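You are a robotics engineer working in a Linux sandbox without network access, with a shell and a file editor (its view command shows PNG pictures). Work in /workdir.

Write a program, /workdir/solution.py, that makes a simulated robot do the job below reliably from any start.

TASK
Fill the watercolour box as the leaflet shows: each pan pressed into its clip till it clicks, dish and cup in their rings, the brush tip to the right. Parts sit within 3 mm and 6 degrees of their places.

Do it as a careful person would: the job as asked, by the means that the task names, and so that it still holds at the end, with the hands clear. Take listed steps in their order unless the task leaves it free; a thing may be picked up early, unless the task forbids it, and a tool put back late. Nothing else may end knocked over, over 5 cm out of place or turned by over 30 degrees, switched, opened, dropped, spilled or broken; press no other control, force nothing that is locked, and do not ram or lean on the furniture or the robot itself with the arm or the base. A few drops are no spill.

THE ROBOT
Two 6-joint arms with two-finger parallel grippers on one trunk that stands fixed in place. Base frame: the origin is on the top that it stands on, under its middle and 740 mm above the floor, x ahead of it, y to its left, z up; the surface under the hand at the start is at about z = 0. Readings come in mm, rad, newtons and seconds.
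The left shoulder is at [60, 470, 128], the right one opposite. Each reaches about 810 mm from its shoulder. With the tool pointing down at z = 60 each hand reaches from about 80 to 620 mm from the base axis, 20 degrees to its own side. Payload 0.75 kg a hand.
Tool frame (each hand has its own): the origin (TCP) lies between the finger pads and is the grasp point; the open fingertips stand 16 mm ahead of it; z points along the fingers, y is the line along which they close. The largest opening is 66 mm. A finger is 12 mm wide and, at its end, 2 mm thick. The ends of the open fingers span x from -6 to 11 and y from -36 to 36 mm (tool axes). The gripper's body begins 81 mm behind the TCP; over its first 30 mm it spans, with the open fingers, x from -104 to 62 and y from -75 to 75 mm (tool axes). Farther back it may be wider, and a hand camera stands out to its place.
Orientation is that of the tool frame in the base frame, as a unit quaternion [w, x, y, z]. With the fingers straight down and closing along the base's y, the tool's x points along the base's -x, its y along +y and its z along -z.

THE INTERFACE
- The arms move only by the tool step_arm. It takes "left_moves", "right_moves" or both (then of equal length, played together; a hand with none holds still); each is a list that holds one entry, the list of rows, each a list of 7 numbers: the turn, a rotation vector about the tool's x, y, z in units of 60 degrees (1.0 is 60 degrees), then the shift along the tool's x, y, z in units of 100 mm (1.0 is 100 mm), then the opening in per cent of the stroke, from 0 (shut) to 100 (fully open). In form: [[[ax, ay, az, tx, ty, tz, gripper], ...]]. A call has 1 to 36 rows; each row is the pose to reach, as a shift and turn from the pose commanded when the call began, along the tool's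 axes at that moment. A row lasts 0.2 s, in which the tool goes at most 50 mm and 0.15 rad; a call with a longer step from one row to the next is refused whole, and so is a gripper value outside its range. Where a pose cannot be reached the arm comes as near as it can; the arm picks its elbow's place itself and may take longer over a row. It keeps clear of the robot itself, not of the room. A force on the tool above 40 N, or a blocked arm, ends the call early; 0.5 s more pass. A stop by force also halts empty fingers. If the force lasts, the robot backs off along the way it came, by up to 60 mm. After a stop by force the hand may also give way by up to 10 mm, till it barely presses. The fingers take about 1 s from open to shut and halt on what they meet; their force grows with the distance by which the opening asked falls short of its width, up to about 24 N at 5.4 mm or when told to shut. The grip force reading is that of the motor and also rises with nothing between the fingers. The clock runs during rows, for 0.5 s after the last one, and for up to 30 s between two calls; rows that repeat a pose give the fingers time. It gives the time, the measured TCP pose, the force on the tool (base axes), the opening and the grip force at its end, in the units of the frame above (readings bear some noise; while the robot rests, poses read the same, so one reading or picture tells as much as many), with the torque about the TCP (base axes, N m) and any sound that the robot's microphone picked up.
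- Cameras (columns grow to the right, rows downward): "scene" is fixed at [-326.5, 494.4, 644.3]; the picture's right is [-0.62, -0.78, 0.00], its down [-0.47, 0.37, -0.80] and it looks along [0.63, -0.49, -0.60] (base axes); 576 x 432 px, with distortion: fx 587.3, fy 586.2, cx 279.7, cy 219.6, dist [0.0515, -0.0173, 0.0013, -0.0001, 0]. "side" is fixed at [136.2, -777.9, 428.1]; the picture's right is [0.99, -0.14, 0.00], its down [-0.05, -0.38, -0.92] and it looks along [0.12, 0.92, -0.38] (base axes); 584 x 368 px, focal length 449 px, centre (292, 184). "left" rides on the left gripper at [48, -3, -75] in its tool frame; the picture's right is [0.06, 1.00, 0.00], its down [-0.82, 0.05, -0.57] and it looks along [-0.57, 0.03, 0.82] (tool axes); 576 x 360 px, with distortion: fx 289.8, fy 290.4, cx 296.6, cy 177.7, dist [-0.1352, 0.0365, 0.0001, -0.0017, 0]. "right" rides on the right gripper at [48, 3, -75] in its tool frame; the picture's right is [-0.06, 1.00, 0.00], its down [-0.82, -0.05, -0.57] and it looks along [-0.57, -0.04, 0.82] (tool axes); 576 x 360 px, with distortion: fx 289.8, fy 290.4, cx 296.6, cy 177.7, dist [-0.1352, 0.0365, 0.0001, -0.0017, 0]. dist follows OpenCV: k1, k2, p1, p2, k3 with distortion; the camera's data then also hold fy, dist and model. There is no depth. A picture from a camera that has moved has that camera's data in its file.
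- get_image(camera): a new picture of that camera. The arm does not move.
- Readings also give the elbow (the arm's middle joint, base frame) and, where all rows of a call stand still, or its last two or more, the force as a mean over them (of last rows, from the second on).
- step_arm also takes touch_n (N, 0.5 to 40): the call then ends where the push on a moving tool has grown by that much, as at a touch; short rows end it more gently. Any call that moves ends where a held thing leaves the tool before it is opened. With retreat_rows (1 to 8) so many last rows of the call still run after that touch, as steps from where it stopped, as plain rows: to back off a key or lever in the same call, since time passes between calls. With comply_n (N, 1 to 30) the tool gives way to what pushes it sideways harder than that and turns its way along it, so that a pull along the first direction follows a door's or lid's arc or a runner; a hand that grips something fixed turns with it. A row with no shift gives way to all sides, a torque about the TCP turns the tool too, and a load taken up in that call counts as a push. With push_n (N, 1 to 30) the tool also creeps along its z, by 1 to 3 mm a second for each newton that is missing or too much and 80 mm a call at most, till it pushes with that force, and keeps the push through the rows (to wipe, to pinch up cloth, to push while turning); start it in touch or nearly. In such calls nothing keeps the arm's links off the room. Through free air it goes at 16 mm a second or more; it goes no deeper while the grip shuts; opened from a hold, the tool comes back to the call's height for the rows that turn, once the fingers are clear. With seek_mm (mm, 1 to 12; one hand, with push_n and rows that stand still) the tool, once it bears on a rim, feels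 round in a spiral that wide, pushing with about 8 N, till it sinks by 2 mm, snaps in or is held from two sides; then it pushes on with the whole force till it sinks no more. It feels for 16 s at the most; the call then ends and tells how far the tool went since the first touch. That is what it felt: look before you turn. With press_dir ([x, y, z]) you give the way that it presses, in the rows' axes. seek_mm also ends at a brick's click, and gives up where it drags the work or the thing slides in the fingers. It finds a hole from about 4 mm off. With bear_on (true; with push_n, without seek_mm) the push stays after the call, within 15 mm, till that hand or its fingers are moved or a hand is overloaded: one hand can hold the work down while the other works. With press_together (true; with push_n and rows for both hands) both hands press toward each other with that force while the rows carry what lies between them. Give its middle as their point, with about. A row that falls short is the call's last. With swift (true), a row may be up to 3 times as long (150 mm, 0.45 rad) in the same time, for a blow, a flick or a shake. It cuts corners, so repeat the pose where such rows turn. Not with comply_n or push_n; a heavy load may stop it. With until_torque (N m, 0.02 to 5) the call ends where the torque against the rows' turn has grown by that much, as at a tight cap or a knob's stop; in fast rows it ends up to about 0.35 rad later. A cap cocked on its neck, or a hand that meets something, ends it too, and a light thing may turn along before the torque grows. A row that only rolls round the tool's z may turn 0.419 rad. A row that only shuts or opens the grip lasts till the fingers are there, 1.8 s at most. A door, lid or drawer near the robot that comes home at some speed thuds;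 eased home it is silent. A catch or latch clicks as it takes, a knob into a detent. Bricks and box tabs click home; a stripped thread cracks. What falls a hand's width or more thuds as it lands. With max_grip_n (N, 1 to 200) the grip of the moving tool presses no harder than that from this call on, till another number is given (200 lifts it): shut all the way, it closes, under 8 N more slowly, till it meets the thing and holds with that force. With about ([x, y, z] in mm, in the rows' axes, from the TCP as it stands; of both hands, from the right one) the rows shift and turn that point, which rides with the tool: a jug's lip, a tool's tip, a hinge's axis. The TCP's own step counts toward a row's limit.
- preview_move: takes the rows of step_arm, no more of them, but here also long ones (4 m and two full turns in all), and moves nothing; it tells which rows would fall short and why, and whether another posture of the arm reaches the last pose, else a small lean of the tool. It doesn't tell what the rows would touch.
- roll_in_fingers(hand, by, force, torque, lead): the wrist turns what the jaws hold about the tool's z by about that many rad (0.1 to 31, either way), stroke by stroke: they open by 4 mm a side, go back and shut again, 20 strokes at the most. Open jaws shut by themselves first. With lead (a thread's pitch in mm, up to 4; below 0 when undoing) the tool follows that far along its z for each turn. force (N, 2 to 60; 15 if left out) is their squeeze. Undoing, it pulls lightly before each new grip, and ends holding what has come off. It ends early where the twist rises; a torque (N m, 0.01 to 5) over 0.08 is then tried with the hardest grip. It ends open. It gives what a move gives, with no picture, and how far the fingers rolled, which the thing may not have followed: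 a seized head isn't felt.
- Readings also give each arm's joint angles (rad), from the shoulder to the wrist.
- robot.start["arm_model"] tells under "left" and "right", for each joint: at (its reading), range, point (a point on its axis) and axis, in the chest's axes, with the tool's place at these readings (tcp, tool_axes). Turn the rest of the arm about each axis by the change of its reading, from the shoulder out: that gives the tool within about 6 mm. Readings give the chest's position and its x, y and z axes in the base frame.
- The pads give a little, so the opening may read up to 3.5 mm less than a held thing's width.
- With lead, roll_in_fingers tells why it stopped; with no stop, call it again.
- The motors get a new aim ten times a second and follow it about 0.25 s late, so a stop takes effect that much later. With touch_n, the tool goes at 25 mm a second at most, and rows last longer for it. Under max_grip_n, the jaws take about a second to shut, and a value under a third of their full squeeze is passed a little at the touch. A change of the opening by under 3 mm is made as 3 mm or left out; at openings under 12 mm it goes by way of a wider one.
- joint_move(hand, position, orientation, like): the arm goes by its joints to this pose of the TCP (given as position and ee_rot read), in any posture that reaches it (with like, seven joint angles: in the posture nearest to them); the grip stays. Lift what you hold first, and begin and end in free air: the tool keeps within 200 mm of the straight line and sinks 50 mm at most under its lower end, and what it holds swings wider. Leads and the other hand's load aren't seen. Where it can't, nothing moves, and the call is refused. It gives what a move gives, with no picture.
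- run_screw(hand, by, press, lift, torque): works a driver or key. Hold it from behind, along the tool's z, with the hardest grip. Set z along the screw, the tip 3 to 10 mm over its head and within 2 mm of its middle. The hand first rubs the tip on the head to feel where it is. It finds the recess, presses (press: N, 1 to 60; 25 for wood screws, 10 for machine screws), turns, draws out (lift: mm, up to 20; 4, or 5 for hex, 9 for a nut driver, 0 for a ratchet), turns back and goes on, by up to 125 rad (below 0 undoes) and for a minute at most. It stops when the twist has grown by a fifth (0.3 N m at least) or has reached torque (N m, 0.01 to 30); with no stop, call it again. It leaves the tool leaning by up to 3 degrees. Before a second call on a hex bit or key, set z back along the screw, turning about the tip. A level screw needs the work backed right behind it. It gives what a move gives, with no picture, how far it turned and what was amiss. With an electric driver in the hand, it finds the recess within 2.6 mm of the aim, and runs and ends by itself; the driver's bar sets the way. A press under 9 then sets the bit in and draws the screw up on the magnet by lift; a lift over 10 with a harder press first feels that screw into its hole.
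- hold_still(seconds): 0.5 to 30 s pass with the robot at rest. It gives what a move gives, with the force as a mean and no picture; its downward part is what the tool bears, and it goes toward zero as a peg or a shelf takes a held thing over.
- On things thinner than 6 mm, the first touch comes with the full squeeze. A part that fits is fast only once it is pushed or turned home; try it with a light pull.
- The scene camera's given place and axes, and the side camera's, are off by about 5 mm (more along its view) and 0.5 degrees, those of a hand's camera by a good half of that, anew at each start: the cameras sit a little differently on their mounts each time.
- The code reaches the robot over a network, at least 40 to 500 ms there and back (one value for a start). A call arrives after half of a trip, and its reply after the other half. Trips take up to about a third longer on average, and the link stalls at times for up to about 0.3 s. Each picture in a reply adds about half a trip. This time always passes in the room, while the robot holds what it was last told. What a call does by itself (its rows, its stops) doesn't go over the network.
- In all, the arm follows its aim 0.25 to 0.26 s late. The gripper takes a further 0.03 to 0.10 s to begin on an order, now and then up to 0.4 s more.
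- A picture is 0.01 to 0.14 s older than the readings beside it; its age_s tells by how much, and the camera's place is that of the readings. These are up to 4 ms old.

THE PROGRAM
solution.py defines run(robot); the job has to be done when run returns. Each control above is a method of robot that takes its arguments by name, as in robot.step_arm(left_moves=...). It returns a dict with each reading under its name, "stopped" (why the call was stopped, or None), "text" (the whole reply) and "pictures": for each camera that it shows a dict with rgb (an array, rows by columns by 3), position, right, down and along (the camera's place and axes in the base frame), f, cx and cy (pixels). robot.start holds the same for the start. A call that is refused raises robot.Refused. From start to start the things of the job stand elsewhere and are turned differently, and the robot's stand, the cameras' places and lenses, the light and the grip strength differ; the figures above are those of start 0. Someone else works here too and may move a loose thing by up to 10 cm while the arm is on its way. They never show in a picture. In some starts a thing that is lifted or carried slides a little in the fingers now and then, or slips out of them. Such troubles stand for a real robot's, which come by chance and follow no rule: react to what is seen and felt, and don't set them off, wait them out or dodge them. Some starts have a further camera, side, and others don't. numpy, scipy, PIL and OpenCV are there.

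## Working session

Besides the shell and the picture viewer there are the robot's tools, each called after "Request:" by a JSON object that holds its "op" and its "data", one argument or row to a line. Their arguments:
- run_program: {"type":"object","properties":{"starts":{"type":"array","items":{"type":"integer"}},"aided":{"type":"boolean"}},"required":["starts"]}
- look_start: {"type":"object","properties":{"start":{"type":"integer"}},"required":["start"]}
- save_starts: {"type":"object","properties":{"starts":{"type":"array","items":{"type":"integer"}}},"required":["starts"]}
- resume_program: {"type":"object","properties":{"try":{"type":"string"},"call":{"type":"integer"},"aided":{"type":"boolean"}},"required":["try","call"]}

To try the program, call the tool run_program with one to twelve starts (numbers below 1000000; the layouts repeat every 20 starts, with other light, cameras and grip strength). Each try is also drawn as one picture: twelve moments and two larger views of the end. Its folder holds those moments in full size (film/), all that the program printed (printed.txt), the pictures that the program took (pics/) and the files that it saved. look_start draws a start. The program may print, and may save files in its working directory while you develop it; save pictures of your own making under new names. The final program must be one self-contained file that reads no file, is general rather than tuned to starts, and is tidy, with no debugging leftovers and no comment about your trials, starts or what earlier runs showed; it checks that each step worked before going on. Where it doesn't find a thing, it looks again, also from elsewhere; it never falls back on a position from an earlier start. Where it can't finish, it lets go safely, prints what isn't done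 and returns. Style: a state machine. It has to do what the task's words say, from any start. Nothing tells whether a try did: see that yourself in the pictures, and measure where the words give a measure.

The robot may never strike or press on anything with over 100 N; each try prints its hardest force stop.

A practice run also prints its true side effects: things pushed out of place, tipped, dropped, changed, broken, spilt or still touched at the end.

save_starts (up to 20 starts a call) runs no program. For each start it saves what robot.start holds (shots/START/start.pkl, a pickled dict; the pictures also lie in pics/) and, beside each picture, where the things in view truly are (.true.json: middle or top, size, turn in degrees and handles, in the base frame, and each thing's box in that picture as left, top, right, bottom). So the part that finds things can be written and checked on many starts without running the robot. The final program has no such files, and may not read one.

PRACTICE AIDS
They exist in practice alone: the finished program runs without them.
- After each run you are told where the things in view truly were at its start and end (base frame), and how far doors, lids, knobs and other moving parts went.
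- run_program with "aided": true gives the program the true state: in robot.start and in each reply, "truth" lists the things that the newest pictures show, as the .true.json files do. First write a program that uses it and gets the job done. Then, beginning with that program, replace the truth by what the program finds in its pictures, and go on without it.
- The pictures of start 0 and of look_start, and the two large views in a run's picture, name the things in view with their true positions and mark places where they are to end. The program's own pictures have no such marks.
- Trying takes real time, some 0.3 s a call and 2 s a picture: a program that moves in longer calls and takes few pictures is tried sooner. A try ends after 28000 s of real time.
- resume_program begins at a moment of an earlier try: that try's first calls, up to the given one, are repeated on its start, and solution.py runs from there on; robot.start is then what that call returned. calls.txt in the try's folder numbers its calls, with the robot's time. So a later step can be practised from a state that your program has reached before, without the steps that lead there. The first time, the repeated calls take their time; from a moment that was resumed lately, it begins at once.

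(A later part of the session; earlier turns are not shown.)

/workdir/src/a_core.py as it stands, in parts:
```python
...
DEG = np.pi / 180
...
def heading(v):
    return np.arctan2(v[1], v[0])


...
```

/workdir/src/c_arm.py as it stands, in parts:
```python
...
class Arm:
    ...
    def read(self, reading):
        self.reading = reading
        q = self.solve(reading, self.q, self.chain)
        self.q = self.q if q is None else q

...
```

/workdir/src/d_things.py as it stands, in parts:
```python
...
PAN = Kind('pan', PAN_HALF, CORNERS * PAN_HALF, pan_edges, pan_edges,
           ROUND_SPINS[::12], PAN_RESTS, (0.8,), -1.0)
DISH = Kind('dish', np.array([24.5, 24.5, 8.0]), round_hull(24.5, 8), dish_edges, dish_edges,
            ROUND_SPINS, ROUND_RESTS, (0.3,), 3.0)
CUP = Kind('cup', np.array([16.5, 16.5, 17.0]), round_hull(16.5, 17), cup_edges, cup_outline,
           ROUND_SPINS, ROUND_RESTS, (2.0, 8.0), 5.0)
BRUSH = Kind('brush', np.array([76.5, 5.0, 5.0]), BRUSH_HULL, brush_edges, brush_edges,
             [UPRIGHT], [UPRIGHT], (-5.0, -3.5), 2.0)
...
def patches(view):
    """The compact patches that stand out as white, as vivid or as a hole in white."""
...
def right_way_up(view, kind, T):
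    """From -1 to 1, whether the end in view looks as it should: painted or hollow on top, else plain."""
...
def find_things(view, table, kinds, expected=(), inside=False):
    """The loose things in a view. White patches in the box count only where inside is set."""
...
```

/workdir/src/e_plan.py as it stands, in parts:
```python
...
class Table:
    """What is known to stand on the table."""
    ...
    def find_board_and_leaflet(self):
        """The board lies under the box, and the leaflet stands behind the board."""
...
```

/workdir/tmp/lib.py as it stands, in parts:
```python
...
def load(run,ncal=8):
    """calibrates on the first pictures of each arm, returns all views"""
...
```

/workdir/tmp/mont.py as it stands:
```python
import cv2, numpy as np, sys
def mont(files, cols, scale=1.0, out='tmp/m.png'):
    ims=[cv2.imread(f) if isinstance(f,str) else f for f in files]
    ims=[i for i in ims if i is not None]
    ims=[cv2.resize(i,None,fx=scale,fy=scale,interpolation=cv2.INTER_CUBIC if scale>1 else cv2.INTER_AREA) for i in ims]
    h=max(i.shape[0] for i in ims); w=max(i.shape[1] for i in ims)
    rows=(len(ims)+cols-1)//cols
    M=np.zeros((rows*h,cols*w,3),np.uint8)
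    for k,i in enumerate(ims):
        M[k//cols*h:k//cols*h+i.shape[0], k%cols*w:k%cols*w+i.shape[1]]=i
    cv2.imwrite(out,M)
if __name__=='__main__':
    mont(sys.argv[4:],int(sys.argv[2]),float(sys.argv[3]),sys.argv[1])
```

```bash
cd /workdir && cat src/e_plan.py
```

```text
# ---------------------------------------------------------------- the table

def hand_points(opening):
    """Points on the outside of the hand, in the tip's frame, and the room that each needs."""
    points = [(x, side * y, -back, 0.6 + 0.05 * back)
              for back in (0, 4, 9, 16, 25, 36, 50, 70) for side in (1, -1)
              for x in (-5 - 0.35 * back, 0, 5 + 0.2 * back)
              for y in (opening / 2 + 0.05 * back, opening / 2 + 2 + 0.43 * back)]
    return np.r_[points, grid(np.linspace(-107, 59, 9), around(75, 25), [-97], [7]),
                 grid((-107, -24, 59), (-75, 0, 75), [-135], [7]), grid([62], around(24, 12), [-79], [7]),
                 grid((-55, 55), (-55, 55), (-180, -240), [7])]


def distances(points, solids):
    """From each point to the nearest of the boxes, given as pose and half size; below 0 inside."""
    frames, halves = (np.array(each, float) for each in zip(*solids))
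    outside = abs((points - frames[:, None, :3, 3]) @ frames[:, :3, :3]) - halves[:, None]
    return (np.linalg.norm(np.maximum(outside, 0), axis=2) + np.minimum(outside.max(2), 0)).min(0)


def raised(T, height):
    """The tip's pose drawn back upward, in the plane between the fingers."""
    up = unit(Z - T[2, 1] * T[:3, 1])
    return shift(*up * height) @ T


def at_least(T, z):
    return shift(0, 0, max(0.0, z - T[2, 3])) @ T


class Table:
    """What is known to stand on the table."""

    def __init__(self, calibration):
        self.calibration = calibration
        self.board = self.leaflet = None
        self.loose, self.seated, self.views = [], {}, []
        self.shunned = []
        self.robot_parts = [(shift(0, 0, 0), (48, 48, 45)), (shift(0, 0, 0), (28, 28, 800))]
        for arm in calibration.arms:
            self.robot_parts += [(shift(*arm.shoulder[:2], 0), half) for half in ((90, 90, 20), (68, 68, 150))]

    @property
    def box(self):
        return self.calibration.box

    def seated_hulls(self, box):
        return [place(box @ HOMES[name][1], thing.kind.hull) for name, thing in self.seated.items()]

    def find_board_and_leaflet(self):
        """The board lies under the box, and the leaflet stands behind the board."""
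        def locate(model, T, reach):
            for xs, ys, yaws in 2 * [(around(reach, 3), [0], around(10, 1)), ([0], around(120, 4), [0])] + [
                    (around(4, 1), around(4, 2), around(1, 0.25))]:
                T = sweep(self.views, model, T, grid(xs, ys, [0], [0], [0], np.multiply(yaws, DEG)), 2.0)
                reach = 12
            return T

        self.board = locate(board_edges, shift(*self.box[:2, 3], 0), 60)
        self.leaflet = locate(leaflet_edges, self.board @ shift(BOARD_HALF[0] + 70, 0, 0), 54)

    def in_box(self, point):
        return (abs(place(inv(self.box), point)[:2]) < BOX_HALF).all()

    def on_board(self, points, inset=0.0):
        return (abs(place(inv(self.board), points)[..., :2]) < BOARD_HALF - inset).all()

    def ground(self, point):
        """The height of what carries a thing at that point."""
        if self.in_box(point):
            x, y, _ = place(inv(self.box), point)
            return RAIL if x > ROWS[1] - 20 and y > COLUMNS[-1] - 16 else FLOOR
        return BOARD_TOP if self.on_board(point) else 0.0

    def uneven(self, kind, point):
        """Whether there is a step or another thing for a thing at that point to lean on."""
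        reach = max(kind.half[:2]) + 5
        others = [thing for thing in self.loose if not thing.is_at(point)]
        return (self.in_box(point)
                or any(self.ground(spot) != self.ground(point) for spot in circle(point, reach, 0, 12).points)
                or any(distances(point, [(thing.T, thing.kind.half)]) < reach - 4 for thing in others))

    def open_to_search(self, point, inside):
        x, y, _ = place(inv(self.leaflet), point)
        taken = [place(self.box, HOMES[name][1][:3, 3]) for name in self.seated]
        return (all(np.hypot(*(spot - point)[:2]) > 7 for spot in taken) and (inside or not self.in_box(point))
                and (x < -5 or abs(y) > LEAFLET_HALF[0] + 5) and distances(point, self.robot_parts) > 0
                and -60 < point[0] < 620 and abs(point[1]) < 620)

    def floors(self):
        floors = [(shift(0, 0, -50), (2000, 2000, 50))]
        return floors if self.board is None else floors + [(self.board, (*BOARD_HALF, BOARD_TOP))]

    def obstacles(self, but=None):
        solids = self.robot_parts + [(self.box, (*BOX_HALF, RIM))]
        solids += [(self.box @ shift(x, y, 22), (8, 3, 7)) for x, y in HOLDERS]
        solids += [(thing.T, thing.kind.half) for thing in self.loose if thing is not but]
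        solids += [(self.box @ HOMES[name][1], thing.kind.half) for name, thing in self.seated.items()]
        if self.leaflet is not None:
            face = self.leaflet @ turn(Y, LEAFLET_LEAN) @ shift(22, 0, LEAFLET_HALF[1])
            solids.append((face, (27, *LEAFLET_HALF + 10)))
        return solids

    def ease(self, arm, T, opening, but):
        """How easily a hand gets to a pose: 1 at best, and below 0 where it can't."""
        if any((abs(untwist(inv(bad) @ T)) < [25, 25, 35, 0.2, 0.2, 0.2]).all() for bad in self.shunned):
            return -1.0
        points, solids = hand_points(opening), self.floors() + self.obstacles(but)
        placed, clear = place(T, points[:, :3]), []
        for slack in (1.5, 5.0):
            clear.append(all((distances(placed + slack * way, solids) > points[:, 3]).all()
                             for way in (X, -X, Y, -Y)))
            if not clear[0]:
                return -1.0
        return min(1.0 if clear[1] else 0.6, (arm.room(T) - 0.05) / 0.25)

    def route(self, arm, goal, held=None):
        """Poses that lead up, over and down to a goal: the lowest way that leaves room."""
        points = np.r_[hand_points(max(arm.width, arm.opening)), np.zeros((0, 4)) if held is None else
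                       np.c_[held, np.zeros(len(held))]]
        solids, best = self.floors() + self.obstacles(), (-np.inf, None)
        for height, inward in product((50, 70, 100, 150, 220), (False, True)):
            ends = [at_least(T, height) for T in (arm.tip, goal)]
            middle = [shift(np.clip(T[0, 3], 190, 270) - T[0, 3], 0, 0) @ T for T in ends if inward]
            poses = [ends[0], *middle, ends[1], goal]
            path = arm.path(poses[:-1], 45)
            if path is None:
                continue
            tips = [arm.true_chain(q)[0] for q, _ in path[0]]
            room = min((distances(place(T, points[:, :3]), solids) - points[:, 3]).min()
                       for T in tips if T[2, 3] > height - 1)
            if room > 12:
                return poses
            if room > best[0] + 2:
                best = room, poses
        note('   tight route', best[0])  #D
        if best[0] < -3:
            arm.goal = goal
            raise OutOfReach('no free way leads there')
        return best[1]


# ---------------------------------------------------------------- planning grips

# pick: the tip's pose at the thing; hold: the thing's pose in the tip's frame; width: how wide it
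# is there; opening: how far the fingers open for it; goal: its pose in the box, or else on the board.
Plan = namedtuple('Plan', 'pick hold width opening goal into_box')
LEANS = np.array([-20, -10, -28, 0, 10, 20]) * DEG
STEEPEST = (-35 * DEG, 45 * DEG)


def openings(kind, grasp):
    """How wide a thing is in a grasp, and the openings for it, the roomier first."""
    width = 2 * abs(grasp[:3, 1]) @ kind.half
    return [(width, min(width + gap, FULL_OPENING)) for gap in (15, 8) if width + 8 < FULL_OPENING]


def points_down(T):
    return T[2, 2] < -0.65 and abs(T[2, 1]) < 0.65


def plan_into_box(table, arm, thing, home):
    """The easiest grip in which a thing can be both picked up and put in its place, or None."""
    def easiest(poses, grasp, opening, near):
        tips = [(T, T @ grasp) for T in poses]
        rated = [(table.ease(arm, tip, opening, thing), between(tip[:3, 0], near[:3, 0]), T)
                 for T, tip in tips if points_down(tip)]
        ease, _, T = max(rated, key=lambda item: item[0] - 0.03 * item[1], default=(-1.0, 0, None))
        return ease, T

    kind, best = thing.kind, (0.0, None)
    ways = (90 * DEG,) if kind is not BRUSH else (0.0, np.pi)
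    for (rank, depth), lean, way in product(enumerate(kind.depths), LEANS, ways):
        grasp = downward((0, 0, depth + 5 * abs(np.sin(lean))), way, lean)
        for narrow, (width, opening) in enumerate(openings(kind, grasp)):
            liking = 2.0 - abs(lean - LEANS[0]) - 0.25 * rank - 0.3 * narrow
            if liking + 1 <= best[0]:
                continue
            put, goal = easiest([table.box @ home @ spin for spin in kind.spins], grasp, width + 8, arm.tip)
            if put < 0:
                continue
            pick, T = easiest([thing.T @ spin for spin in kind.spins], grasp, opening, goal @ grasp)
            if pick >= 0 and liking + min(pick, put) > best[0]:
                plan = Plan(T @ grasp, inv(grasp), width, opening, inv(table.box) @ goal, True)
                best = liking + min(pick, put), plan
    return best[1]


def free_spots(table, near, but):
    """The places on the board with nothing around them, the nearest first."""
    spots = place(table.board, grid(around(105, 21), around(315, 21), [BOARD_TOP]))
    spots = spots[distances(spots, table.obstacles(but)) > 42]
    return spots[np.argsort(np.linalg.norm(spots - near, axis=1))]


def set_down_pose(table, arm, thing, hold, lean, opening):
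    """Where on the board a held thing can be let go with the tool at that lean, or None."""
    hull = place(hold, thing.kind.hull)
    for spot in free_spots(table, thing.middle, thing)[:60:3]:
        tips = []
        for yaw in around(165, 30) * DEG:
            T = downward(spot, yaw, lean)
            T = shift(0, 0, BOARD_TOP + 0.5 - place(T, hull)[:, 2].min()) @ T
            outline = place(T, hull)
            if table.on_board(outline, 10) and distances(outline, table.obstacles(thing)).min() > 15:
                tips.append((table.ease(arm, T, opening, thing), T))
        ease, T = max(tips, key=lambda item: item[0], default=(-1.0, None))
        if ease > 0.5:
            return T @ hold
    return None


def righting_lean(roll, inverted):
    """For a grip rolled that far off a thing's top: the lean to let go at, and the tilt then left."""
    rolled = roll - np.sign(roll) * np.pi / 2 * inverted
    lean = np.clip(rolled, *STEEPEST)
    return lean, abs(rolled - lean)


def plan_set_down(table, arm, thing):
    """A grip that sets a thing down upright in a free place, or on its side if it is upside down."""
    kind, options = thing.kind, []
    for way, roll in product(around(135, 90) + 45, np.arange(-180, 180, 5) * DEG):
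        grasp = downward((0, 0, 0), way * DEG, roll) @ shift(0, 0, kind.beyond)
        lean, tilt = righting_lean(roll, thing.T[2, 2] < -0.5)
        for spin, (narrow, (width, opening)) in product(kind.spins, enumerate(openings(kind, grasp))):
            pick = thing.T @ spin @ grasp
            if tilt < 21 * DEG and points_down(pick):
                cost = 4 * tilt + 2 * abs(pick[2, 1]) + 0.4 * abs(pick[2, 0] + 0.1) + 0.3 * narrow - width / 100
                options.append((cost, pick, inv(grasp), width, opening, lean))
    for _, pick, hold, width, opening, lean in sorted(options, key=lambda option: option[0]):
        if table.ease(arm, pick, opening, thing) >= 0:
            goal = set_down_pose(table, arm, thing, hold, lean, opening)
            if goal is not None:
                return Plan(pick, hold, width, opening, goal, False)
    return None
```

```bash
cd /workdir && cat src/f_job.py
```

```text
# ---------------------------------------------------------------- the job

# Views of the box for calibration: the point aimed at, yaw, lean and distance, for the left arm.
CALIBRATION_VIEWS = [((0, 100), -90, 25, 300), ((0, 30), -90, 15, 200), ((0, 60), -160, 0, 200),
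                     ((0, 50), 0, 0, 190), ((0, 60), 45, -20, 220), ((0, 40), 90, -20, 170),
                     ((20, -10), 90, -25, 150)]
# Points aimed at to look over an arm's side of the table; the later ones only while something is missing.
SURVEY = [(x, 240) for x in (90, 195, 300, 405)]
SURVEY_FURTHER = [(x, y) for y, xs in ((90, (450, 350, 250, 150)), (350, (150, 250, 350, 450)),
                                       (-80, (430, 130))) for x in xs]
HOVER, CLOSE = 30.0, 8.5
IN_HAND = spread(np.array([1.0, 0.6, 0.8]), np.array([1.5, 2.5, 1.5]))
PRESSES = (16, 22, 28, 33, 38)
TRIES = 20


class Job:
    """The state machine: each state is a method that returns the next one."""

    def __init__(self, robot):
        self.robot = robot
        self.arms = [Arm(robot, 'left'), Arm(robot, 'right')]
        self.calibration = Calibration(self.arms)
        self.table = Table(self.calibration)
        self.arm, self.parked, self.calibrated = self.arms[0], set(), set()
        self.box_known = False
        self.tries, self.passed_over, self.second_round = Counter(), [], False
        self.name = self.thing = self.plan = None
        self.gripped = self.hold = self.box_seen = None
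        self.pressed_on_top = False

    def run(self):
        state, troubles = self.prepare, 0
        while state is not None:
            note('==', state.__name__, self.name)  #D
            try:
                state = state()
            except (Trouble, self.robot.Refused, np.linalg.LinAlgError) as trouble:
                print(f'{self.name or "preparing"}: {trouble}')
                note('TROUBLE', trouble)  #D
                if isinstance(trouble, OutOfReach) or state == self.grip:
                    self.table.shunned.append(self.arm.goal)
                troubles += 1
                state = self.recover if troubles < 30 else self.give_up if troubles < 33 else None
        undone = [name for name in HOMES if name not in self.table.seated]
        print('Not done: ' + ', '.join(undone) if undone else 'The box is filled.')

    # helpers

    @property
    def side(self):
        return 1 if self.arm is self.arms[0] else -1

    @property
    def handy_arms(self):
        """Both arms, first that on the side where the thing in turn belongs."""
        return self.arms if HOMES[self.name][0] is PAN else self.arms[::-1]

    def travel(self, goal):
        held = None if self.hold is None else place(self.hold, self.thing.kind.hull)
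        self.parked.discard(self.arm)
        self.arm.move(*self.table.route(self.arm, goal, held))

    def park(self):
        if self.arm not in self.parked:
            self.arm.opening = FULL_OPENING
            self.travel(downward((250, 420 * self.side, 200)))
            self.parked.add(self.arm)

    def use(self, arm):
        if arm is not self.arm:
            self.park()
            self.arm = arm

    def look_at(self, point, distance, yaws=(0, -45, -90, 45, 90), leans=(-10, 8, -22, 22)):
        """A view of a point on the table from the first of these sides that the hand can take."""
        if self.hold is None:
            self.arm.opening = FULL_OPENING
        for yaw, lean in product(yaws, leans):
            T = self.arm.aimed((*point[:2], FLOOR), yaw * self.side * DEG, lean * DEG, distance)
            if self.table.ease(self.arm, T, FULL_OPENING, None) > 0.1:
                self.travel(T)
                return self.arm.look()
        return None

    def notice(self, view, expected=(), inside=False):
        """Takes the things that a view shows into the list of loose things."""
        if view is None:
            return []
        kinds = [kind for name, (kind, _) in HOMES.items() if name not in self.table.seated]
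        found = find_things(view, self.table, kinds, expected, inside)
        for thing in found:  #D
            note('   saw', thing.kind.name, tw(thing.T), round(thing.score, 2), thing.paint)  #D
        self.table.loose = sifted(self.table.loose + found)
        return found

    def candidates(self, kinds):
        return [thing for thing in self.table.loose
                if thing.kind in kinds and not any(thing.is_at(spot) for spot in self.passed_over)]

    def identify(self, name):
        """The loose thing of that name, or else a pan whose paint doesn't show."""
        things = self.candidates([HOMES[name][0]])
        painted = [thing for thing in things if thing.paint is not None]
        if painted:
            pans = painted + [thing for thing in self.table.seated.values() if thing.kind is PAN]
            index = name_colours([pan.paint for pan in pans]).get(name, len(pans))
            if index < len(painted):
                return painted[index]
        return max((thing for thing in things if thing.paint is None), key=lambda t: t.quality, default=None)

    def missing(self, kinds):
        """Whether the thing in turn is still to be found; at the outset, any of these kinds."""
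        wanted = sum(kind in kinds for name, (kind, _) in HOMES.items() if name not in self.table.seated)
        return self.identify(self.name) is None if self.name else wanted > len(self.candidates(kinds))

    def holding(self):
        return self.plan.width - 5 < self.arm.width < self.plan.width + 3

    def see_held(self, view):
        """Measures how the thing sits in the fingers; it may have slid since it was gripped."""
        edges, expected = self.thing.kind.on_white, self.arm.tip @ self.gripped
        axes = pose(self.gripped[:3, :3])
        found = fit(view, edges, expected, turned(IN_HAND, axes))
        if found.score < 0.8:
            slides = grid(around(9, 1), [0], around(9, 1.5), [0], around(30, 6) * DEG, [0]) @ adjoint(axes)
            slid = fit(view, edges, sweep([view], edges, expected, slides), turned(4 * IN_HAND, axes))
            if slid.score > found.score + 0.15:
                found, self.gripped = slid, inv(self.arm.tip) @ slid.T
        note('   held', tw(inv(self.arm.tip) @ found.T @ inv(self.plan.hold)), round(found.score, 2), found.count)  #D
        if not self.holding() or found.score < 0.4:
            raise Trouble('it is not in the fingers as it was gripped')
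        self.hold = inv(self.arm.tip) @ found.T

    def see_box(self, view, reach, more=()):
        """Measures the box's pose in this view, near where it was seen last; says if it is there."""
        box = self.box_seen
        bodies = self.table.seated_hulls(box) + [thing.hull for thing in self.table.loose] + list(more)
        mask = view.covering(bodies, 4)
        cov = spread(reach / 3, 0.1 + reach / 10)
        shifts = grid(around(reach, 0.75), around(reach, 0.75), [0], [0], [0], around(reach, 2) * DEG / 4)
        starts = box, sweep([view], box_edges, box, shifts, mask=mask)
        found = max((fit(view, box_edges, box, cov, (4, 3, 2, 2), mask, T) for T in starts), key=merit)
        note('   box', tw(inv(box) @ found.T), round(found.score, 2), found.count)  #D
        if found.score < 0.4 or found.count < 40:
            return False
        self.box_seen = found.T
        return True

    def tip_for(self, *offset):
        """The tip's pose that has the held thing that far from its place, in the box's axes."""
        return self.box_seen @ shift(*offset) @ self.plan.goal @ inv(self.hold)

    def off_goal(self):
        """Where the held thing is from its goal, in the box's axes."""
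        return place(inv(self.box_seen) @ self.arm.tip, self.hold[:3, 3]) - self.plan.goal[:3, 3]

    def at_home(self, view, name):
        """Whether a view shows that thing in its place."""
        kind, home = HOMES[name]
        others = [place(self.box_seen @ HOMES[other][1], thing.kind.hull)
                  for other, thing in self.table.seated.items() if other != name]
        found = fit(view, kind.on_white, self.box_seen @ home, spread(1.5, 3), mask=view.covering(others, 1))
        off = untwist(inv(self.box_seen @ home) @ found.T)
        note('   home', name, tw(twist(off)), round(found.score, 2), found.count)  #D
        return found.score > 0.4 and np.linalg.norm(off[:3]) < 2.7 and np.linalg.norm(off[3:]) < 5 * DEG

    def press_until_click(self, point):
        """Presses harder and harder; it ends early if the hand sinks further than a clip would let it."""
        lowest = self.arm.tip[2, 3] - 3.5
        for force in PRESSES:
            if not self.arm.clicked and self.arm.tip[2, 3] > lowest:
                self.arm.press(point, force)
                note('   press', force, self.arm.tip[:3, 3], self.arm.force)  #D

    def lower_and_let_go(self):
        """Lowers the held thing onto what is under it, lets go and draws back."""
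        arm, solids = self.arm, self.table.floors() + self.table.obstacles()
        hull = place(arm.tip @ self.hold, self.thing.kind.hull)
        gap = next(gap for gap in np.arange(0, 900, 0.5) if distances(hull - gap * Z, solids).min() < 0.8)
        low = shift(0, 0, -gap) @ arm.tip
        arm.move(raised(low, 8), pace=10)
        arm.move(low, pace=2, hold=1)
        self.hold = None
        arm.grip(self.plan.opening)
        arm.move(raised(arm.tip, HOVER), pace=10)

    # states

    def prepare(self):
        for arm in self.arms:
            if not arm.in_step:
                arm.resume()
        return self.choose

    def find_box(self):
        """Finds the box from above, wherever it is."""
        for x, y, yaw in ((250, 20, -70), (300, -40, -100), (200, 60, -30), (250, 120, -70), (330, 60, 0)):
            view = self.look_at((x, y * self.side - 40), 340, (yaw,), (12, 0, 24))
            if view is not None:
                if self.box_known:
                    self.calibration.loosen(30, 15)
                _, found = self.calibration.search(self.arm, view)
                note('   search', tw(found.T), found.score, found.count)  #D
                if self.calibration.sure(found):
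                    self.calibration.update(self.arm, found)
                    self.box_known = True
                    return self.choose if self.hold is None else self.carry
        print('The box is not to be seen.')
        return self.give_up

    def calibrate(self):
        """Learns the arm's errors from views of the box."""
        self.use(next(arm for arm in reversed(self.arms) if arm not in self.calibrated))
        if not self.box_known:
            return self.find_box
        views = []
        first = [((0, 20), -70, 12, 340)] if self.calibrated else []
        for (x, y), yaw, lean, distance in first + CALIBRATION_VIEWS:
            view = self.look_at(place(self.table.box, (x, y * self.side, 0)), distance, (yaw,), (lean,))
            found = view and self.calibration.track(self.arm, view)
            note('   cal', found and (found.score, found.count))  #D
            if found and self.calibration.sure(found):
                self.calibration.update(self.arm, found)
                view.T = self.arm.tip @ self.arm.mount
                views.append(view)
        if len(views) < 4:
            self.box_known = False
            raise Trouble('the box showed in too few views')
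        self.calibrated.add(self.arm)
        self.table.views += views[2:]
        return self.survey

    def survey(self):
        """Looks over the arm's side of the table, and further while something is missing."""
        kinds = [PAN] if self.side > 0 else [DISH, CUP, BRUSH]
        views = [self.look_at((x, y * self.side), 275) for x, y in SURVEY]
        views = [view for view in views if view is not None]
        if self.name is None or self.table.board is None:
            self.table.views += views
            self.table.find_board_and_leaflet()
            note('   board', tw(self.table.board), 'leaflet', tw(self.table.leaflet), 'box', tw(self.table.box))  #D
        self.table.loose = [thing for thing in self.table.loose if thing.kind not in kinds]
        for view in views:
            self.notice(view)
        middle = self.table.box[:2, 3]
        further = [(middle + (x, 0), 200) for x in (-45, 35)] if self.name else []
        for point, distance in further + [((x, y * self.side), 240) for x, y in SURVEY_FURTHER]:
            if self.missing(kinds):
                self.notice(self.look_at(point, distance), inside=distance < 240)
        return self.choose

    def choose(self):
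        """Takes the next thing in the leaflet's order."""
        if len(self.calibrated) < len(self.arms):
            return self.calibrate
        todo = [name for name in HOMES if name not in self.table.seated and self.tries[name] < TRIES]
        if not todo:
            return self.inspect
        self.name = todo[0]
        self.thing = thing = self.identify(self.name)
        self.tries[self.name] += 1 if thing else TRIES // 5
        if thing is None:
            self.use(self.handy_arms[0])
            return self.survey
        plain = (thing.kind is not BRUSH and thing.known and thing.T[2, 2] > 0.99
                 and not self.table.uneven(thing.kind, thing.middle))
        return self.plan_grip if plain or thing.side_views is not None else self.examine

    def examine(self):
        """Takes a slanting look at a thing whose height or top a view from above leaves in doubt."""
        self.use(self.handy_arms[0])
        doubted = self.thing
        across = doubted.T[:3, 2 if abs(doubted.T[2, 2]) < 0.7 else 1]
        yaws = heading(-across) / DEG * self.side + np.array([0, 180, 40, -40, 140, -140])
        view = self.look_at(doubted.middle, 175, yaws, (15, 5))
        doubted.side_views = []
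        if view is not None:
            self.table.loose.remove(doubted)
            for thing in self.notice(view, [doubted], self.table.in_box(doubted.middle)):
                thing.side_views = [view] if thing.is_at(doubted.middle) else None
        return self.choose

    def plan_grip(self):
        """Plans the way into the box; failing that, a way to lay the thing down more handily."""
        thing, home = self.thing, HOMES[self.name][1]
        for arm in self.handy_arms:
            self.plan = (thing.known and plan_into_box(self.table, arm, thing, home)
                         or plan_set_down(self.table, arm, thing))
            if self.plan is not None:
                note('   plan', arm.side, tw(thing.T), 'pick', self.plan.pick[:3, 2], 'hold', tw(self.plan.hold), self.plan.opening, tw(self.plan.goal), self.plan.into_box)  #D
                self.use(arm)
                return self.approach
        if not self.table.shunned:
            print(f'{self.name}: there is no way to grip it where it lies')
            self.passed_over.append(thing.middle)
        self.table.shunned = []
        return self.choose

    def approach(self):
        """Hovers over the thing and measures it again; it may have been moved."""
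        planned, plan = self.thing, self.plan
        self.arm.opening = plan.opening
        self.travel(raised(plan.pick, HOVER))
        self.table.loose.remove(planned)
        view = self.arm.look()
        for thing in self.notice(view, [planned], self.table.in_box(planned.middle)):
            if thing.kind is planned.kind and thing.is_at(planned.middle) and thing in self.table.loose:
                thing.paint = planned.paint if thing.paint is None else thing.paint
                thing.side_views = planned.side_views
                if thing.side_views:
                    thing.T = triangulated(self.table, thing, [view, *thing.side_views])
                    note('   tri', tw(thing.T))  #D
                picks = [thing.T @ spin @ inv(plan.hold) for spin in thing.kind.spins]
                pick = min(picks, key=lambda T: np.linalg.norm(untwist(inv(plan.pick) @ T)[3:]))
                change = untwist(inv(plan.pick) @ pick)
                note('   hover', tw(twist(change)))  #D
                if (np.linalg.norm(change[:3]) < 10 and np.linalg.norm(change[3:]) < 14 * DEG
                        and (not plan.into_box or self.identify(self.name) is thing)
                        and self.table.ease(self.arm, pick, plan.opening, thing) >= 0):
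                    self.thing, self.plan = thing, plan._replace(pick=pick)
                    return self.grip
        return self.choose

    def grip(self):
        arm, plan = self.arm, self.plan
        arm.reach(raised(plan.pick, 12), 3.0, 4.0, pace=10, moves=2)
        arm.reach(plan.pick, 2.0, 1.2, pace=6, moves=6)
        hold = inv(arm.tip) @ plan.pick @ plan.hold
        arm.grip(0)
        note('   grip', arm.width, arm.force)  #D
        self.table.loose.remove(self.thing)
        if not self.holding():
            raise Trouble('the fingers closed wrongly on it')
        self.gripped = self.hold = pose(plan.hold[:3, :3], hold[:3, 3] * [1, 0, 1])
        arm.move(raised(arm.tip, 16), pace=8)
        return self.carry if plan.into_box else self.set_down

    def set_down(self):
        """Puts the held thing on the board, and looks how it has come to lie."""
        self.travel(raised(self.plan.goal @ inv(self.plan.hold), HOVER))
        if not self.holding():
            raise Trouble('it has left the fingers')
        self.lower_and_let_go()
        self.notice(self.look_at(self.plan.goal[:3, 3], 190))
        return self.choose

    def carry(self):
        """Brings the held thing over its place and measures both."""
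        self.box_seen = self.table.box
        self.travel(self.tip_for(0, 0, HOVER))
        view = self.arm.look()
        self.see_held(view)
        if not self.see_box(view, 6, [place(self.arm.tip @ self.hold, self.thing.kind.hull)]):
            self.tries[self.name] += 2
            return self.find_box if self.tries[self.name] < TRIES else self.give_up
        return self.insert

    def insert(self):
        """Lowers the thing into its place, and tries again where it lands on an edge."""
        arm, aim = self.arm, np.zeros(2)
        for _ in range(5):
            arm.reach(self.tip_for(0, 0, CLOSE), 1.5, 2.5, pace=10, moves=2)
            view = arm.look()
            self.see_held(view)
            self.see_box(view, 2, [place(arm.tip @ self.hold, self.thing.kind.hull)])
            note('   off', self.off_goal())  #D
            if np.hypot(*self.off_goal()[:2]) > 1.0:
                arm.reach(self.tip_for(0, 0, CLOSE - 1.5), 1.0, 2.5, moves=4)
            arm.move(self.tip_for(*aim, -0.5), pace=2, hold=1)
            arm.press(place(arm.tip, self.hold[:3, 3]), 6)
            off = self.off_goal()
            note('   down', off, arm.force)  #D
            if off[2] < 2.6 and np.hypot(*off[:2]) < 2.7:
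                return self.press if self.thing.kind is PAN else self.release
            aim = np.clip(aim - 0.5 * off[:2], -1.5, 1.5)
        raise Trouble('it does not go into its place')

    def press(self):
        """Presses the pan down while it is still gripped."""
        self.press_until_click(place(self.arm.tip, self.hold[:3, 3]))
        return self.release

    def release(self):
        """Lets go; a pan is kept pressed meanwhile, or the fingers would pull it out of its clip."""
        self.arm.press(place(self.arm.tip, self.hold[:3, 3]), 9 if self.thing.kind is PAN else 0)
        self.hold, self.pressed_on_top = None, False
        self.arm.grip(self.plan.width + 8)
        return self.check

    def check(self):
        """Draws back and checks that the thing has stayed in its place."""
        arm = self.arm
        arm.move(raised(arm.tip, 20), pace=10)
        arm.grip(self.plan.opening)
        view = arm.look()
        home = self.box_seen @ self.plan.goal
        self.see_box(view, 2, [place(home, self.thing.kind.hull)])
        x, y, _ = self.box_seen[:3, 3]
        self.calibration.box = shift(x, y, self.table.box[2, 3]) @ turn(Z, heading(self.box_seen[:3, 0]))
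        in_place, fast = self.at_home(view, self.name), arm.clicked or self.thing.kind is not PAN
        if in_place and not fast and not self.pressed_on_top:
            return self.press_on_top
        arm.clicked = False
        if in_place and fast:
            self.table.seated[self.name] = self.thing
        else:
            print(f'{self.name}: it is not seated yet')
            self.notice(view, [Thing(self.thing.kind, home)], True)
        return self.choose

    def press_on_top(self):
        """Presses with the fingertips on a pan that lies in its clip but hasn't clicked."""
        arm, home = self.arm, self.box_seen @ self.plan.goal
        axes, top = (home @ inv(self.plan.hold))[:3, :3], place(home, PAINT * Z)
        tip = pose(axes, top + 5 * np.sign(axes[2, 0]) * axes[:, 0])
        self.pressed_on_top = True
        arm.grip(14)
        arm.reach(raised(tip, 7), 1.5, 2.5)
        arm.move(tip, pace=2, hold=1)
        self.press_until_click(top)
        return self.check

    def recover(self):
        """Backs off upward; a thing that is still held is then put down on the board."""
        arm = self.arm
        if self.hold is None or not self.holding():
            self.hold = None
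            arm.grip(min(FULL_OPENING, max(arm.opening, arm.width + 8)))
        arm.play([shift(0, 0, rise) @ arm.command for rise in (10, 25, 45)])
        arm.resume()
        arm.clicked = False
        if self.hold is None:
            if self.thing is not None and self.thing not in self.table.loose:
                self.notice(self.look_at(arm.tip[:3, 3], 200), inside=True)
            return self.prepare
        self.thing.T = arm.tip @ self.hold
        roll = -np.arctan2(self.hold[0, 2], -self.hold[2, 2])
        goal = set_down_pose(self.table, arm, self.thing, self.hold, righting_lean(roll, False)[0], self.plan.opening)
        if goal is None:
            self.lower_and_let_go()
            return self.recover
        self.plan = self.plan._replace(goal=goal, hold=self.hold, into_box=False)
        return self.set_down

    def inspect(self):
        """Looks at the things that no clip holds; what has left its place is fetched again."""
        doubted = [name for name, thing in self.table.seated.items() if thing.kind is not PAN]
        for yaw in (-70, -110, 0):
            view = doubted and self.look_at(place(self.table.box, (-10, -30, 0)), 190, (yaw,))
            self.box_seen = self.table.box
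            if view and self.see_box(view, 6):
                doubted = [name for name in doubted if not self.at_home(view, name)]
        for name in doubted:
            print(f'{name}: it has left its place')
            del self.table.seated[name]
            self.tries[name] += TRIES // 4
        if len(self.table.seated) < len(HOMES) and not (doubted or self.second_round):
            self.tries, self.passed_over, self.second_round = Counter(), [], True
            return self.choose
        return self.choose if doubted else self.finish

    def give_up(self):
        if self.hold is not None:
            self.lower_and_let_go()
        return self.finish

    def finish(self):
        self.park()
        return None


def run(robot):
    Job(robot).run()
```

```bash
cd /workdir && cat dev/hook.py tmp/lib.py tmp/d1.py tmp/dbg.sh tmp/show.py tmp/show2.py tmp/ed.py dev/fake.py; ls dev
```

```text
# ---- development harness (not part of the final program)
import pickle as _pickle, traceback as _tb, time as _time
_LOG=[]; _DBG=[]; _STATE={}
np.set_printoptions(suppress=True,linewidth=220,precision=2)
def tw(T): return (untwist(T)*[1,1,1,57.3,57.3,57.3]).round(2)
def note(*a):
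    s=f"[{len(_LOG)} t={_STATE.get('clock',0)}] "+' '.join(str(round(x,2)) if isinstance(x,float) else str(x) for x in a); _DBG.append(s)
    if _STATE.get('echo'): print(s)
class _Logged:
    def __init__(s,robot):
        s._r=robot; s.start=robot.start; s.Refused=robot.Refused; s.old=[]; s.true={}
        if RESUME:
            s.start,old=_pickle.load(open(f'/workdir/runs/{RESUME[0]}/log.pkl','rb')); s.old=old[:RESUME[1]]
        _STATE['start']=s.start
    def track(s,name,kw,r):
        if isinstance(r,tuple): return
        for side in('left','right'):
            if name=='joint_move' and kw['hand']==side: s.true[side]=pose(from_quaternion(kw['orientation']),kw['position'])
            if name=='step_arm' and side+'_moves' in kw and side in s.true:
                x=np.array(kw[side+'_moves'][0][-1]); s.true[side]=s.true[side]@twist(np.r_[x[3:6]*100,x[:3]*60*DEG])
                if r['stopped']: s.true[side]=pose(from_quaternion(r[side+'_ee_rot']),r[side+'_position'])
    def fix(s,name,kw):
        for side in list(s.true):
            if name=='joint_move' and kw['hand']==side: del s.true[side]
            elif name=='step_arm' and side+'_moves' in kw:
                D=inv(s.true.pop(side))@_ARMS[side].command; rows=[]
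                for x in np.array(kw[side+'_moves'][0]):
                    y=untwist(D@twist(np.r_[x[3:6]*100,x[:3]*60*DEG])); rows.append([float(v) for v in(*(y[3:]/(60*DEG)),*(y[:3]/100),x[6])])
                kw[side+'_moves']=[rows]; note('resumed',side,tw(D))
    def __getattr__(s,name):
        def call(**kw):
            try:
                if s.old:
                    n,kw,r=s.old.pop(0); assert n==name,('replay diverged',len(_LOG),n,name); s.track(n,kw,r)
                    if isinstance(r,tuple): raise s._r.Refused(r[1])
                else:
                    s.fix(name,kw); r=getattr(s._r,name)(**kw)
            except s._r.Refused as e:
                _LOG.append((name,kw,('refused',str(e)))); note('REFUSED',name,e); raise
            _LOG.append((name,kw,r)); _STATE['clock']=r.get('clock',_STATE.get('clock')); 
            if 'truth' in r and r['truth']: _STATE['truth']=r['truth']
            for l in r['text'].split('\n'):
                if l and not l.startswith(('left_','right_','left joints','right joints','chest','clock','stops so')) and name!='get_image' and name!='preview_move': note('  text:',l[:200])
            return r
        return call
_run=run; _ARMS={}; _init=Arm.__init__
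def _reg(s,robot,side): _init(s,robot,side); _ARMS[side]=s
Arm.__init__=_reg
RESUME=None
def run(robot):
    try: _run(_Logged(robot))
    except Exception:
        note(_tb.format_exc()); print(_tb.format_exc()[-900:])
    finally:
        if not _STATE.get('replay'):
            _pickle.dump((_STATE['start'],_LOG),open('log.pkl','wb')); open('dbg.txt','w').write('\n'.join(_DBG)+'\n')
import sys,pickle,time,json; sys.path[:0]=['dev','tmp','src']
exec(compile(''.join(open(f'src/{f}.py').read() for f in("a_core","b_models","d_things","c_arm","e_plan","f_job")),'all','exec'))
from mont import mont
np.set_printoptions(suppress=True,linewidth=200,precision=2)
def note(*a): pass
def tw(T): return (untwist(T)*[1,1,1,57.3,57.3,57.3]).round(2)
class Rb: pass
def load(run,ncal=8):
    """calibrates on the first pictures of each arm, returns all views"""
    st,log=pickle.load(open(f'runs/{run}/log.pkl','rb')); r=Rb(); r.start=st
    arms={s:Arm(r,s) for s in('left','right')}; C=Calibration(list(arms.values())); seen={'left':0,'right':0}; first=True; V=[]; truth=[]
    for ps in(0,1):
      for i,(n,kw,rep) in enumerate(log):
        if isinstance(rep,tuple) or n=='preview_move': continue
        for t in rep.get('truth') or []:
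            if not any(t['centre']==o['centre'] for o in truth): truth.append(t)
        if n!='get_image':
            for a in arms.values(): a.take(rep)
        elif kw['camera'] in arms:
            a=arms[kw['camera']]; r.get_image=lambda camera:rep
            if ps==0:
                if seen[a.side]>=ncal: continue
                v=a.look(); seen[a.side]+=1; f=C.search(a,v)[1] if first else C.track(a,v); first=False
                if C.sure(f): C.update(a,f)
            else:
                v=a.look(); v.i=i+1; v.side=a.side; v.tip=a.tip; v.raw=a.picture['rgb']; v.width=a.width; V.append(v)
    return C,arms,V,truth
def draw(v,items,crop=None,s=1):
    x0,y0,x1,y1=crop or (0,0,576,360); im=cv2.resize(np.ascontiguousarray(v.raw[y0:y1,x0:x1,::-1]),None,fx=s,fy=s,interpolation=cv2.INTER_CUBIC)
    for model,T in items:
        for u in v.project(place(T,model(place(inv(T),v.eye)).points)):
            x,y=np.rint((u-[x0,y0]+.5)*s-.5).astype(int)
            if 0<=x<im.shape[1]-1 and 0<=y<im.shape[0]-1: im[y:y+1+(s>2),x:x+1+(s>2)]=(255,0,255)
    return im
exec(open('tmp/lib.py').read())
C,arms,V,truth=load('006_start13'); tb=Table(C); tb.views=[v for v in V if 11<=v.i<=27 or 52<=v.i<=70]
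t=time.time(); tb.find_board_and_leaflet(); print(time.time()-t,tw(tb.board),tw(tb.leaflet),tw(C.box))
for t in truth: print(t['name'],t['centre'],t['yaw'],t['tilt'])
for v in V:
    if v.i<23 or 44<v.i<64: continue
    t=time.time(); F=find_things(v,tb,[PAN,DISH,CUP,BRUSH]); print('--',v.i,round(time.time()-t,2),len(patches(v)))
    for f in F: print('  ',f.kind.name,f.middle,f.T[:3,2],round(heading(f.T[:3,0])/DEG),round(f.fit.score,2),f.fit.count,f.paint)
#!/bin/bash
# dbg.sh run from to : compact log
awk -v a=$2 -v b=$3 '{n=substr($1,2)+0; if(n>=a&&n<=b) print}' runs/$1/dbg.txt | grep -vE "${4:-reach|text:|saw pan.*\]$}" | sed -E 's/ t=[0-9.]+\]/]/; s/ +/ /g; s/\[ /[/g' | cut -c1-190
import sys,pickle,cv2,numpy as np
sys.path.insert(0,'tmp'); from mont import mont
run=sys.argv[1]; st,log=pickle.load(open(f'runs/{run}/log.pkl','rb')); ims=[]
for a in sys.argv[3:]:
    n,kw,r=log[int(a)-1]; assert n=='get_image',(a,n)
    im=np.ascontiguousarray(r['pictures'][kw['camera']]['rgb'][:,:,::-1]); cv2.putText(im,a,(5,20),0,0.7,(0,255,255),2); ims.append(im)
while len(ims)%3 and len(ims)>3: ims.append(ims[0]*0)
cv2.imwrite(sys.argv[2],np.vstack([np.hstack(ims[i:i+3]) for i in range(0,len(ims),3)]))
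import sys,pickle,cv2,numpy as np
sys.path.insert(0,'tmp'); from mont import mont
# show2 out cols scale x0,y0,x1,y1 run:call...
x0,y0,x1,y1=map(int,sys.argv[4].split(',')); ims=[]; L={}
for a in sys.argv[5:]:
    if ':' in a: run,a=a.split(':')
    if run not in L: L[run]=pickle.load(open(f'runs/{run}/log.pkl','rb'))[1]
    n,kw,r=L[run][int(a)-1]; assert n=='get_image',(a,n)
    im=np.ascontiguousarray(r['pictures'][kw['camera']]['rgb'][y0:y1,x0:x1,::-1]); im=cv2.resize(im,None,fx=float(sys.argv[3]),fy=float(sys.argv[3]),interpolation=cv2.INTER_CUBIC); cv2.putText(im,run[-7:]+':'+a,(5,20),0,0.6,(0,255,255),2); ims.append(im)
mont(ims,int(sys.argv[2]),1.0,sys.argv[1])
def sub(f,a,b,n=1):
    f='/workdir/src/'+f; s=open(f).read(); assert s.count(a)>=1,(f,a); assert n==0 or s.count(a)==1,('many',f,a); open(f,'w').write(s.replace(a,b))
def between(f,a,b,new):
    f='/workdir/src/'+f; s=open(f).read(); i=s.index(a); k=s.index(b,i+1) if b else len(s); open(f,'w').write(s[:i]+new+s[k:])
A,B,C,D,E,F='a_core.py','b_models.py','c_arm.py','d_things.py','e_plan.py','f_job.py'
import pickle,numpy as np
class Replay:
    class Refused(Exception): pass
    class End(BaseException): pass
    def __init__(s,run):
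        s.start,s.log=pickle.load(open(f'runs/{run}/log.pkl','rb')); s.i=0
    def __getattr__(s,name):
        def call(**kw):
            if s.i>=len(s.log): raise s.End('end of log')
            n,k,r=s.log[s.i]; s.i+=1
            if n!=name: raise s.End(f'diverged at {s.i}: {name} vs {n}')
            if isinstance(r,tuple): raise s.Refused(r[1])
            return r
        return call
boxfit.py
cam.py
e1.py
e2.py
e3.py
e4.py
e5.py
e6.py
fake.py
hook.py
kin.py
lib0.py
```

```bash
cd /workdir && export OMP_NUM_THREADS=1 OPENBLAS_NUM_THREADS=1 && cat > tmp/d4.py <<'EOF'
exec(open('tmp/lib.py').read())
run=sys.argv[1]; want=[int(a) for a in sys.argv[2:]]
C,arms,V,truth=load(run); tb=Table(C); tb.views=[v for v in V if v.i<=62][2:]
tb.find_board_and_leaflet()
print([v.i for v in V if v.i<70])
for t in truth[:16]: print(t['name'],t['centre'],t['yaw'],t['tilt'])
for v in V:
    if v.i not in want: continue
    t=time.time(); F=find_things(v,tb,[PAN,DISH,CUP,BRUSH]); print('--',v.i,v.side,round(time.time()-t,2),len(patches(v)))
    for f in F: print('  ',f.kind.name,f.middle,f.T[:3,2],round(heading(f.T[:3,0])/DEG),round(f.score,2),round(f.quality*1000,2),round(float(right_way_up(v,f.kind,f.T)),2),f.paint)
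EOF
python3 tmp/d4.py 013_start4 20 22 24 26 44 46 48 50 57 59 90 93 95 98 101 103 105 250 282
```

```text
[5, 7, 9, 11, 14, 16, 18, 20, 22, 24, 26, 28, 31, 33, 35, 37, 40, 42, 44, 46, 48, 50, 52, 54, 57, 59, 65]
porcelain mixing dish [309.0, -170.0, 20.0] -110.0 0
copper water cup [218.0, -251.0, 29.0] 77.0 0
pocket brush [126.0, -246.0, 23.0] -90.0 5
paint pan [267.0, 195.0, 18.0] -137.0 0
paint pan [50.0, 266.0, 6.0] -164.0 180
paint pan [306.0, 102.0, 18.0] -23.0 0
paint pan [83.0, 174.0, 18.0] 160.0 0
paint pan [305.0, 347.0, 18.0] 136.0 0
paint pan [337.0, 218.0, 18.0] -43.0 0
paint pan [140.0, 330.0, 18.0] -122.0 0
paint pan [227.0, 271.0, 18.0] -81.0 0
paint pan [135.0, 211.0, 18.0] -92.0 0
paint pan [206.0, 175.0, 18.0] 22.0 0
watercolour ware board [220.0, 10.0, 12.0] -90.0 0
enamel paint box [195.0, 10.0, 20.0] -90.0 0
watercolour box leaflet [507.0, -68.0, 133.0] -89.0 0
-- 20 right 0.33 74
-- 22 right 1.34 30
   cup [ 215.37 -251.56   28.86] [-0. -0.  1.] 175 1.0 3.21 0.38 None
   brush [ 122.89 -244.49   22.65] [-0. -0.  1.] 89 0.9 2.86 0.0 None
   dish [ 306.97 -170.5    19.6 ] [0. 0. 1.] 2 0.76 1.38 0.0 None
-- 24 right 1.19 60
   brush [ 122.32 -242.98   22.7 ] [ 0. -0.  1.] 90 0.91 3.03 0.0 None
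   cup [ 214.16 -249.07   28.92] [-0. -0.  1.] 88 0.83 2.5 1.0 None
   dish [ 306.34 -168.5    19.74] [0. 0. 1.] 2 0.79 1.79 0.0 None
-- 26 right 0.8 64
   dish [ 305.44 -166.98   20.3 ] [0. 0. 1.] 143 0.78 1.69 0.0 None
-- 44 left 0.31 68
   pan [202.86 176.93  17.33] [ 0. -0.  1.] 111 0.98 4.63 1.0 [28.55 23.68 19.7 ]
   pan [132.07 212.94  17.2 ] [ 0. -0.  1.] 178 0.96 3.87 1.0 [111.49  54.94  20.09]
   pan [263.93 196.55  17.47] [-0. -0.  1.] 132 0.99 3.6 1.0 [202.81 171.46   6.63]
-- 46 left 0.79 89
-- 48 left 0.75 44
   pan [ 46.18 267.12   5.98] [ 0.  0. -1.] 105 1.0 3.56 1.0 None
   pan [130.59 211.89  17.57] [ 0. -0.  1.] 178 1.0 3.54 1.0 [131.91  69.8   32.77]
   pan [ 78.82 175.    17.41] [ 0. -0.  1.] 70 0.95 3.27 0.83 [223.94 131.23 157.16]
   pan [222.09 271.19  17.77] [-0. -0.  1.] 9 1.0 3.09 1.0 [ 46.72 125.08  29.62]
   pan [201.34 175.63  17.5 ] [-0.  0.  1.] 112 0.97 2.99 0.68 [44.46 36.67 30.97]
   pan [261.88 195.39  17.87] [-0. -0.  1.] 133 0.96 2.66 1.0 [221.7  190.19  23.52]
   pan [331.5  217.89  17.61] [-0. -0.  1.] 47 0.99 2.51 1.0 [ 48.39  61.8  147.1 ]
   pan [299.82 346.29  17.69] [-0. -0.  1.] 44 0.95 2.32 1.0 [113.48  49.05 123.34]
-- 50 left 0.36 64
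   pan [131.1  212.42  17.68] [-0. -0.  1.] -2 1.0 3.72 1.0 [129.22  65.93  29.13]
   pan [223.12 271.94  17.59] [0. 0. 1.] 9 0.95 3.2 1.0 [ 50.91 130.16  33.21]
   pan [263.02 196.01  17.89] [-0.  0.  1.] 133 0.95 3.07 1.0 [222.17 190.04  24.11]
   pan [136.5  331.2   17.42] [-0.  0.  1.] 148 0.93 3.06 1.0 [ 27.27 140.51 130.63]
   pan [332.94 218.51  17.63] [-0.  0.  1.] 47 1.0 3.05 1.0 [ 46.6   63.64 152.36]
   pan [301.17 347.34  17.73] [ 0. -0.  1.] 45 0.98 2.26 1.0 [108.47  43.62 120.36]
-- 57 left 0.55 27
   pan [ 78.99 175.32  17.63] [-0.  0.  1.] 69 0.97 4.82 1.0 [217.77 119.12 145.52]
   pan [ 46.49 267.13   6.12] [-0. -0. -1.] 105 0.8 3.19 1.0 None
-- 59 left 0.51 18
   pan [ 79.45 176.61  17.99] [ 0. -0.  1.] 70 0.99 6.58 1.0 [208.26 113.33 136.22]
   pan [ 46.72 268.02   6.31] [-0. -0. -1.] 105 0.78 4.27 1.0 None
-- 90 left 0.8 30
   pan [ 78.89 176.69  17.49] [ 0. -0.  1.] 70 0.98 4.5 1.0 [209.23 117.31 140.75]
   pan [222.67 272.55  17.38] [ 0. -0.  1.] 8 1.0 4.31 1.0 [ 47.95 122.3   30.19]
   pan [136.02 331.82  17.2 ] [0. 0. 1.] 148 1.0 4.22 1.0 [ 22.24 124.59 117.09]
   pan [300.22 348.12  17.55] [-0. -0.  1.] 45 0.99 3.35 1.0 [ 96.56  39.06 107.8 ]
   pan [332.18 219.38  17.58] [-0. -0.  1.] 47 0.99 3.13 1.0 [ 44.19  58.73 141.01]
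   pan [262.08 196.83  17.86] [-0. -0.  1.] 133 0.98 2.94 1.0 [212.68 182.56  27.62]
   pan [113.05 280.65  21.88] [-0.97 -0.23  0.  ] 103 0.94 2.58 0.06 None
-- 93 left 0.89 35
   pan [136.17 331.16  17.33] [ 0. -0.  1.] 148 1.0 6.06 1.0 [ 20.58 131.36 123.02]
   pan [112.58 279.76  21.8 ] [-0.97 -0.23 -0.  ] 103 1.0 5.69 1.0 None
   pan [130.8  212.41  17.34] [ 0. -0.  1.] 178 0.98 5.22 1.0 [128.53  69.75  35.66]
-- 95 left 0.71 20
   pan [136.59 333.34  16.6 ] [-0. -0.  1.] 148 1.0 6.23 1.0 [ 27.35 111.07 103.54]
   pan [200.99 179.85  16.16] [-0.  0.  1.] 112 0.98 4.7 0.61 [36.54 29.54 24.46]
   pan [114.5  281.82  21.82] [-0.97 -0.22  0.  ] 103 0.68 1.98 1.0 None
-- 98 left 0.15 28
   pan [135.35 331.67  17.33] [0. 0. 1.] 148 1.0 5.93 1.0 [ 22.18 115.15 107.4 ]
-- 101 left 1.27 23
   pan [136.6  333.32  16.58] [-0. -0.  1.] 148 1.0 6.34 1.0 [ 29.57 122.24 114.06]
   pan [200.94 179.84  16.17] [-0.  0.  1.] 112 0.99 4.88 0.34 [44.5  36.4  30.45]
   pan [112.61 281.9   20.72] [-0.97 -0.23 -0.  ] 103 0.92 4.17 1.0 None
-- 103 left 0.31 39
-- 105 left 0.68 35
   pan [262.92 197.31  17.62] [0. 0. 1.] 133 1.0 7.13 1.0 [214.52 181.29   7.26]
   pan [223.34 273.19  17.41] [ 0. -0.  1.] 9 0.97 5.75 1.0 [ 39.72 110.57  25.93]
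-- 250 left 0.66 39
   pan [110.53 283.05  17.07] [0. 0. 1.] 106 1.0 5.07 1.0 [224.49 110.1   18.86]
   pan [136.03 331.53  16.96] [ 0. -0.  1.] 148 1.0 4.81 1.0 [ 26.21 142.72 133.12]
   pan [ 78.9  176.59  17.34] [0. 0. 1.] 70 0.99 4.43 1.0 [235.33 133.48 160.61]
   pan [222.4  272.39  17.34] [-0. -0.  1.] 8 0.98 3.97 1.0 [ 54.36 136.02  34.43]
   pan [299.88 347.8   17.5 ] [-0. -0.  1.] 45 0.98 3.2 1.0 [112.12  45.12 124.46]
   pan [331.78 219.28  17.52] [-0. -0.  1.] 47 0.97 2.92 1.0 [ 51.26  69.12 161.58]
-- 282 left 0.48 22
   pan [333.23 219.47  17.82] [-0. -0.  1.] 47 0.99 3.05 1.0 [ 41.75  63.08 154.71]
```

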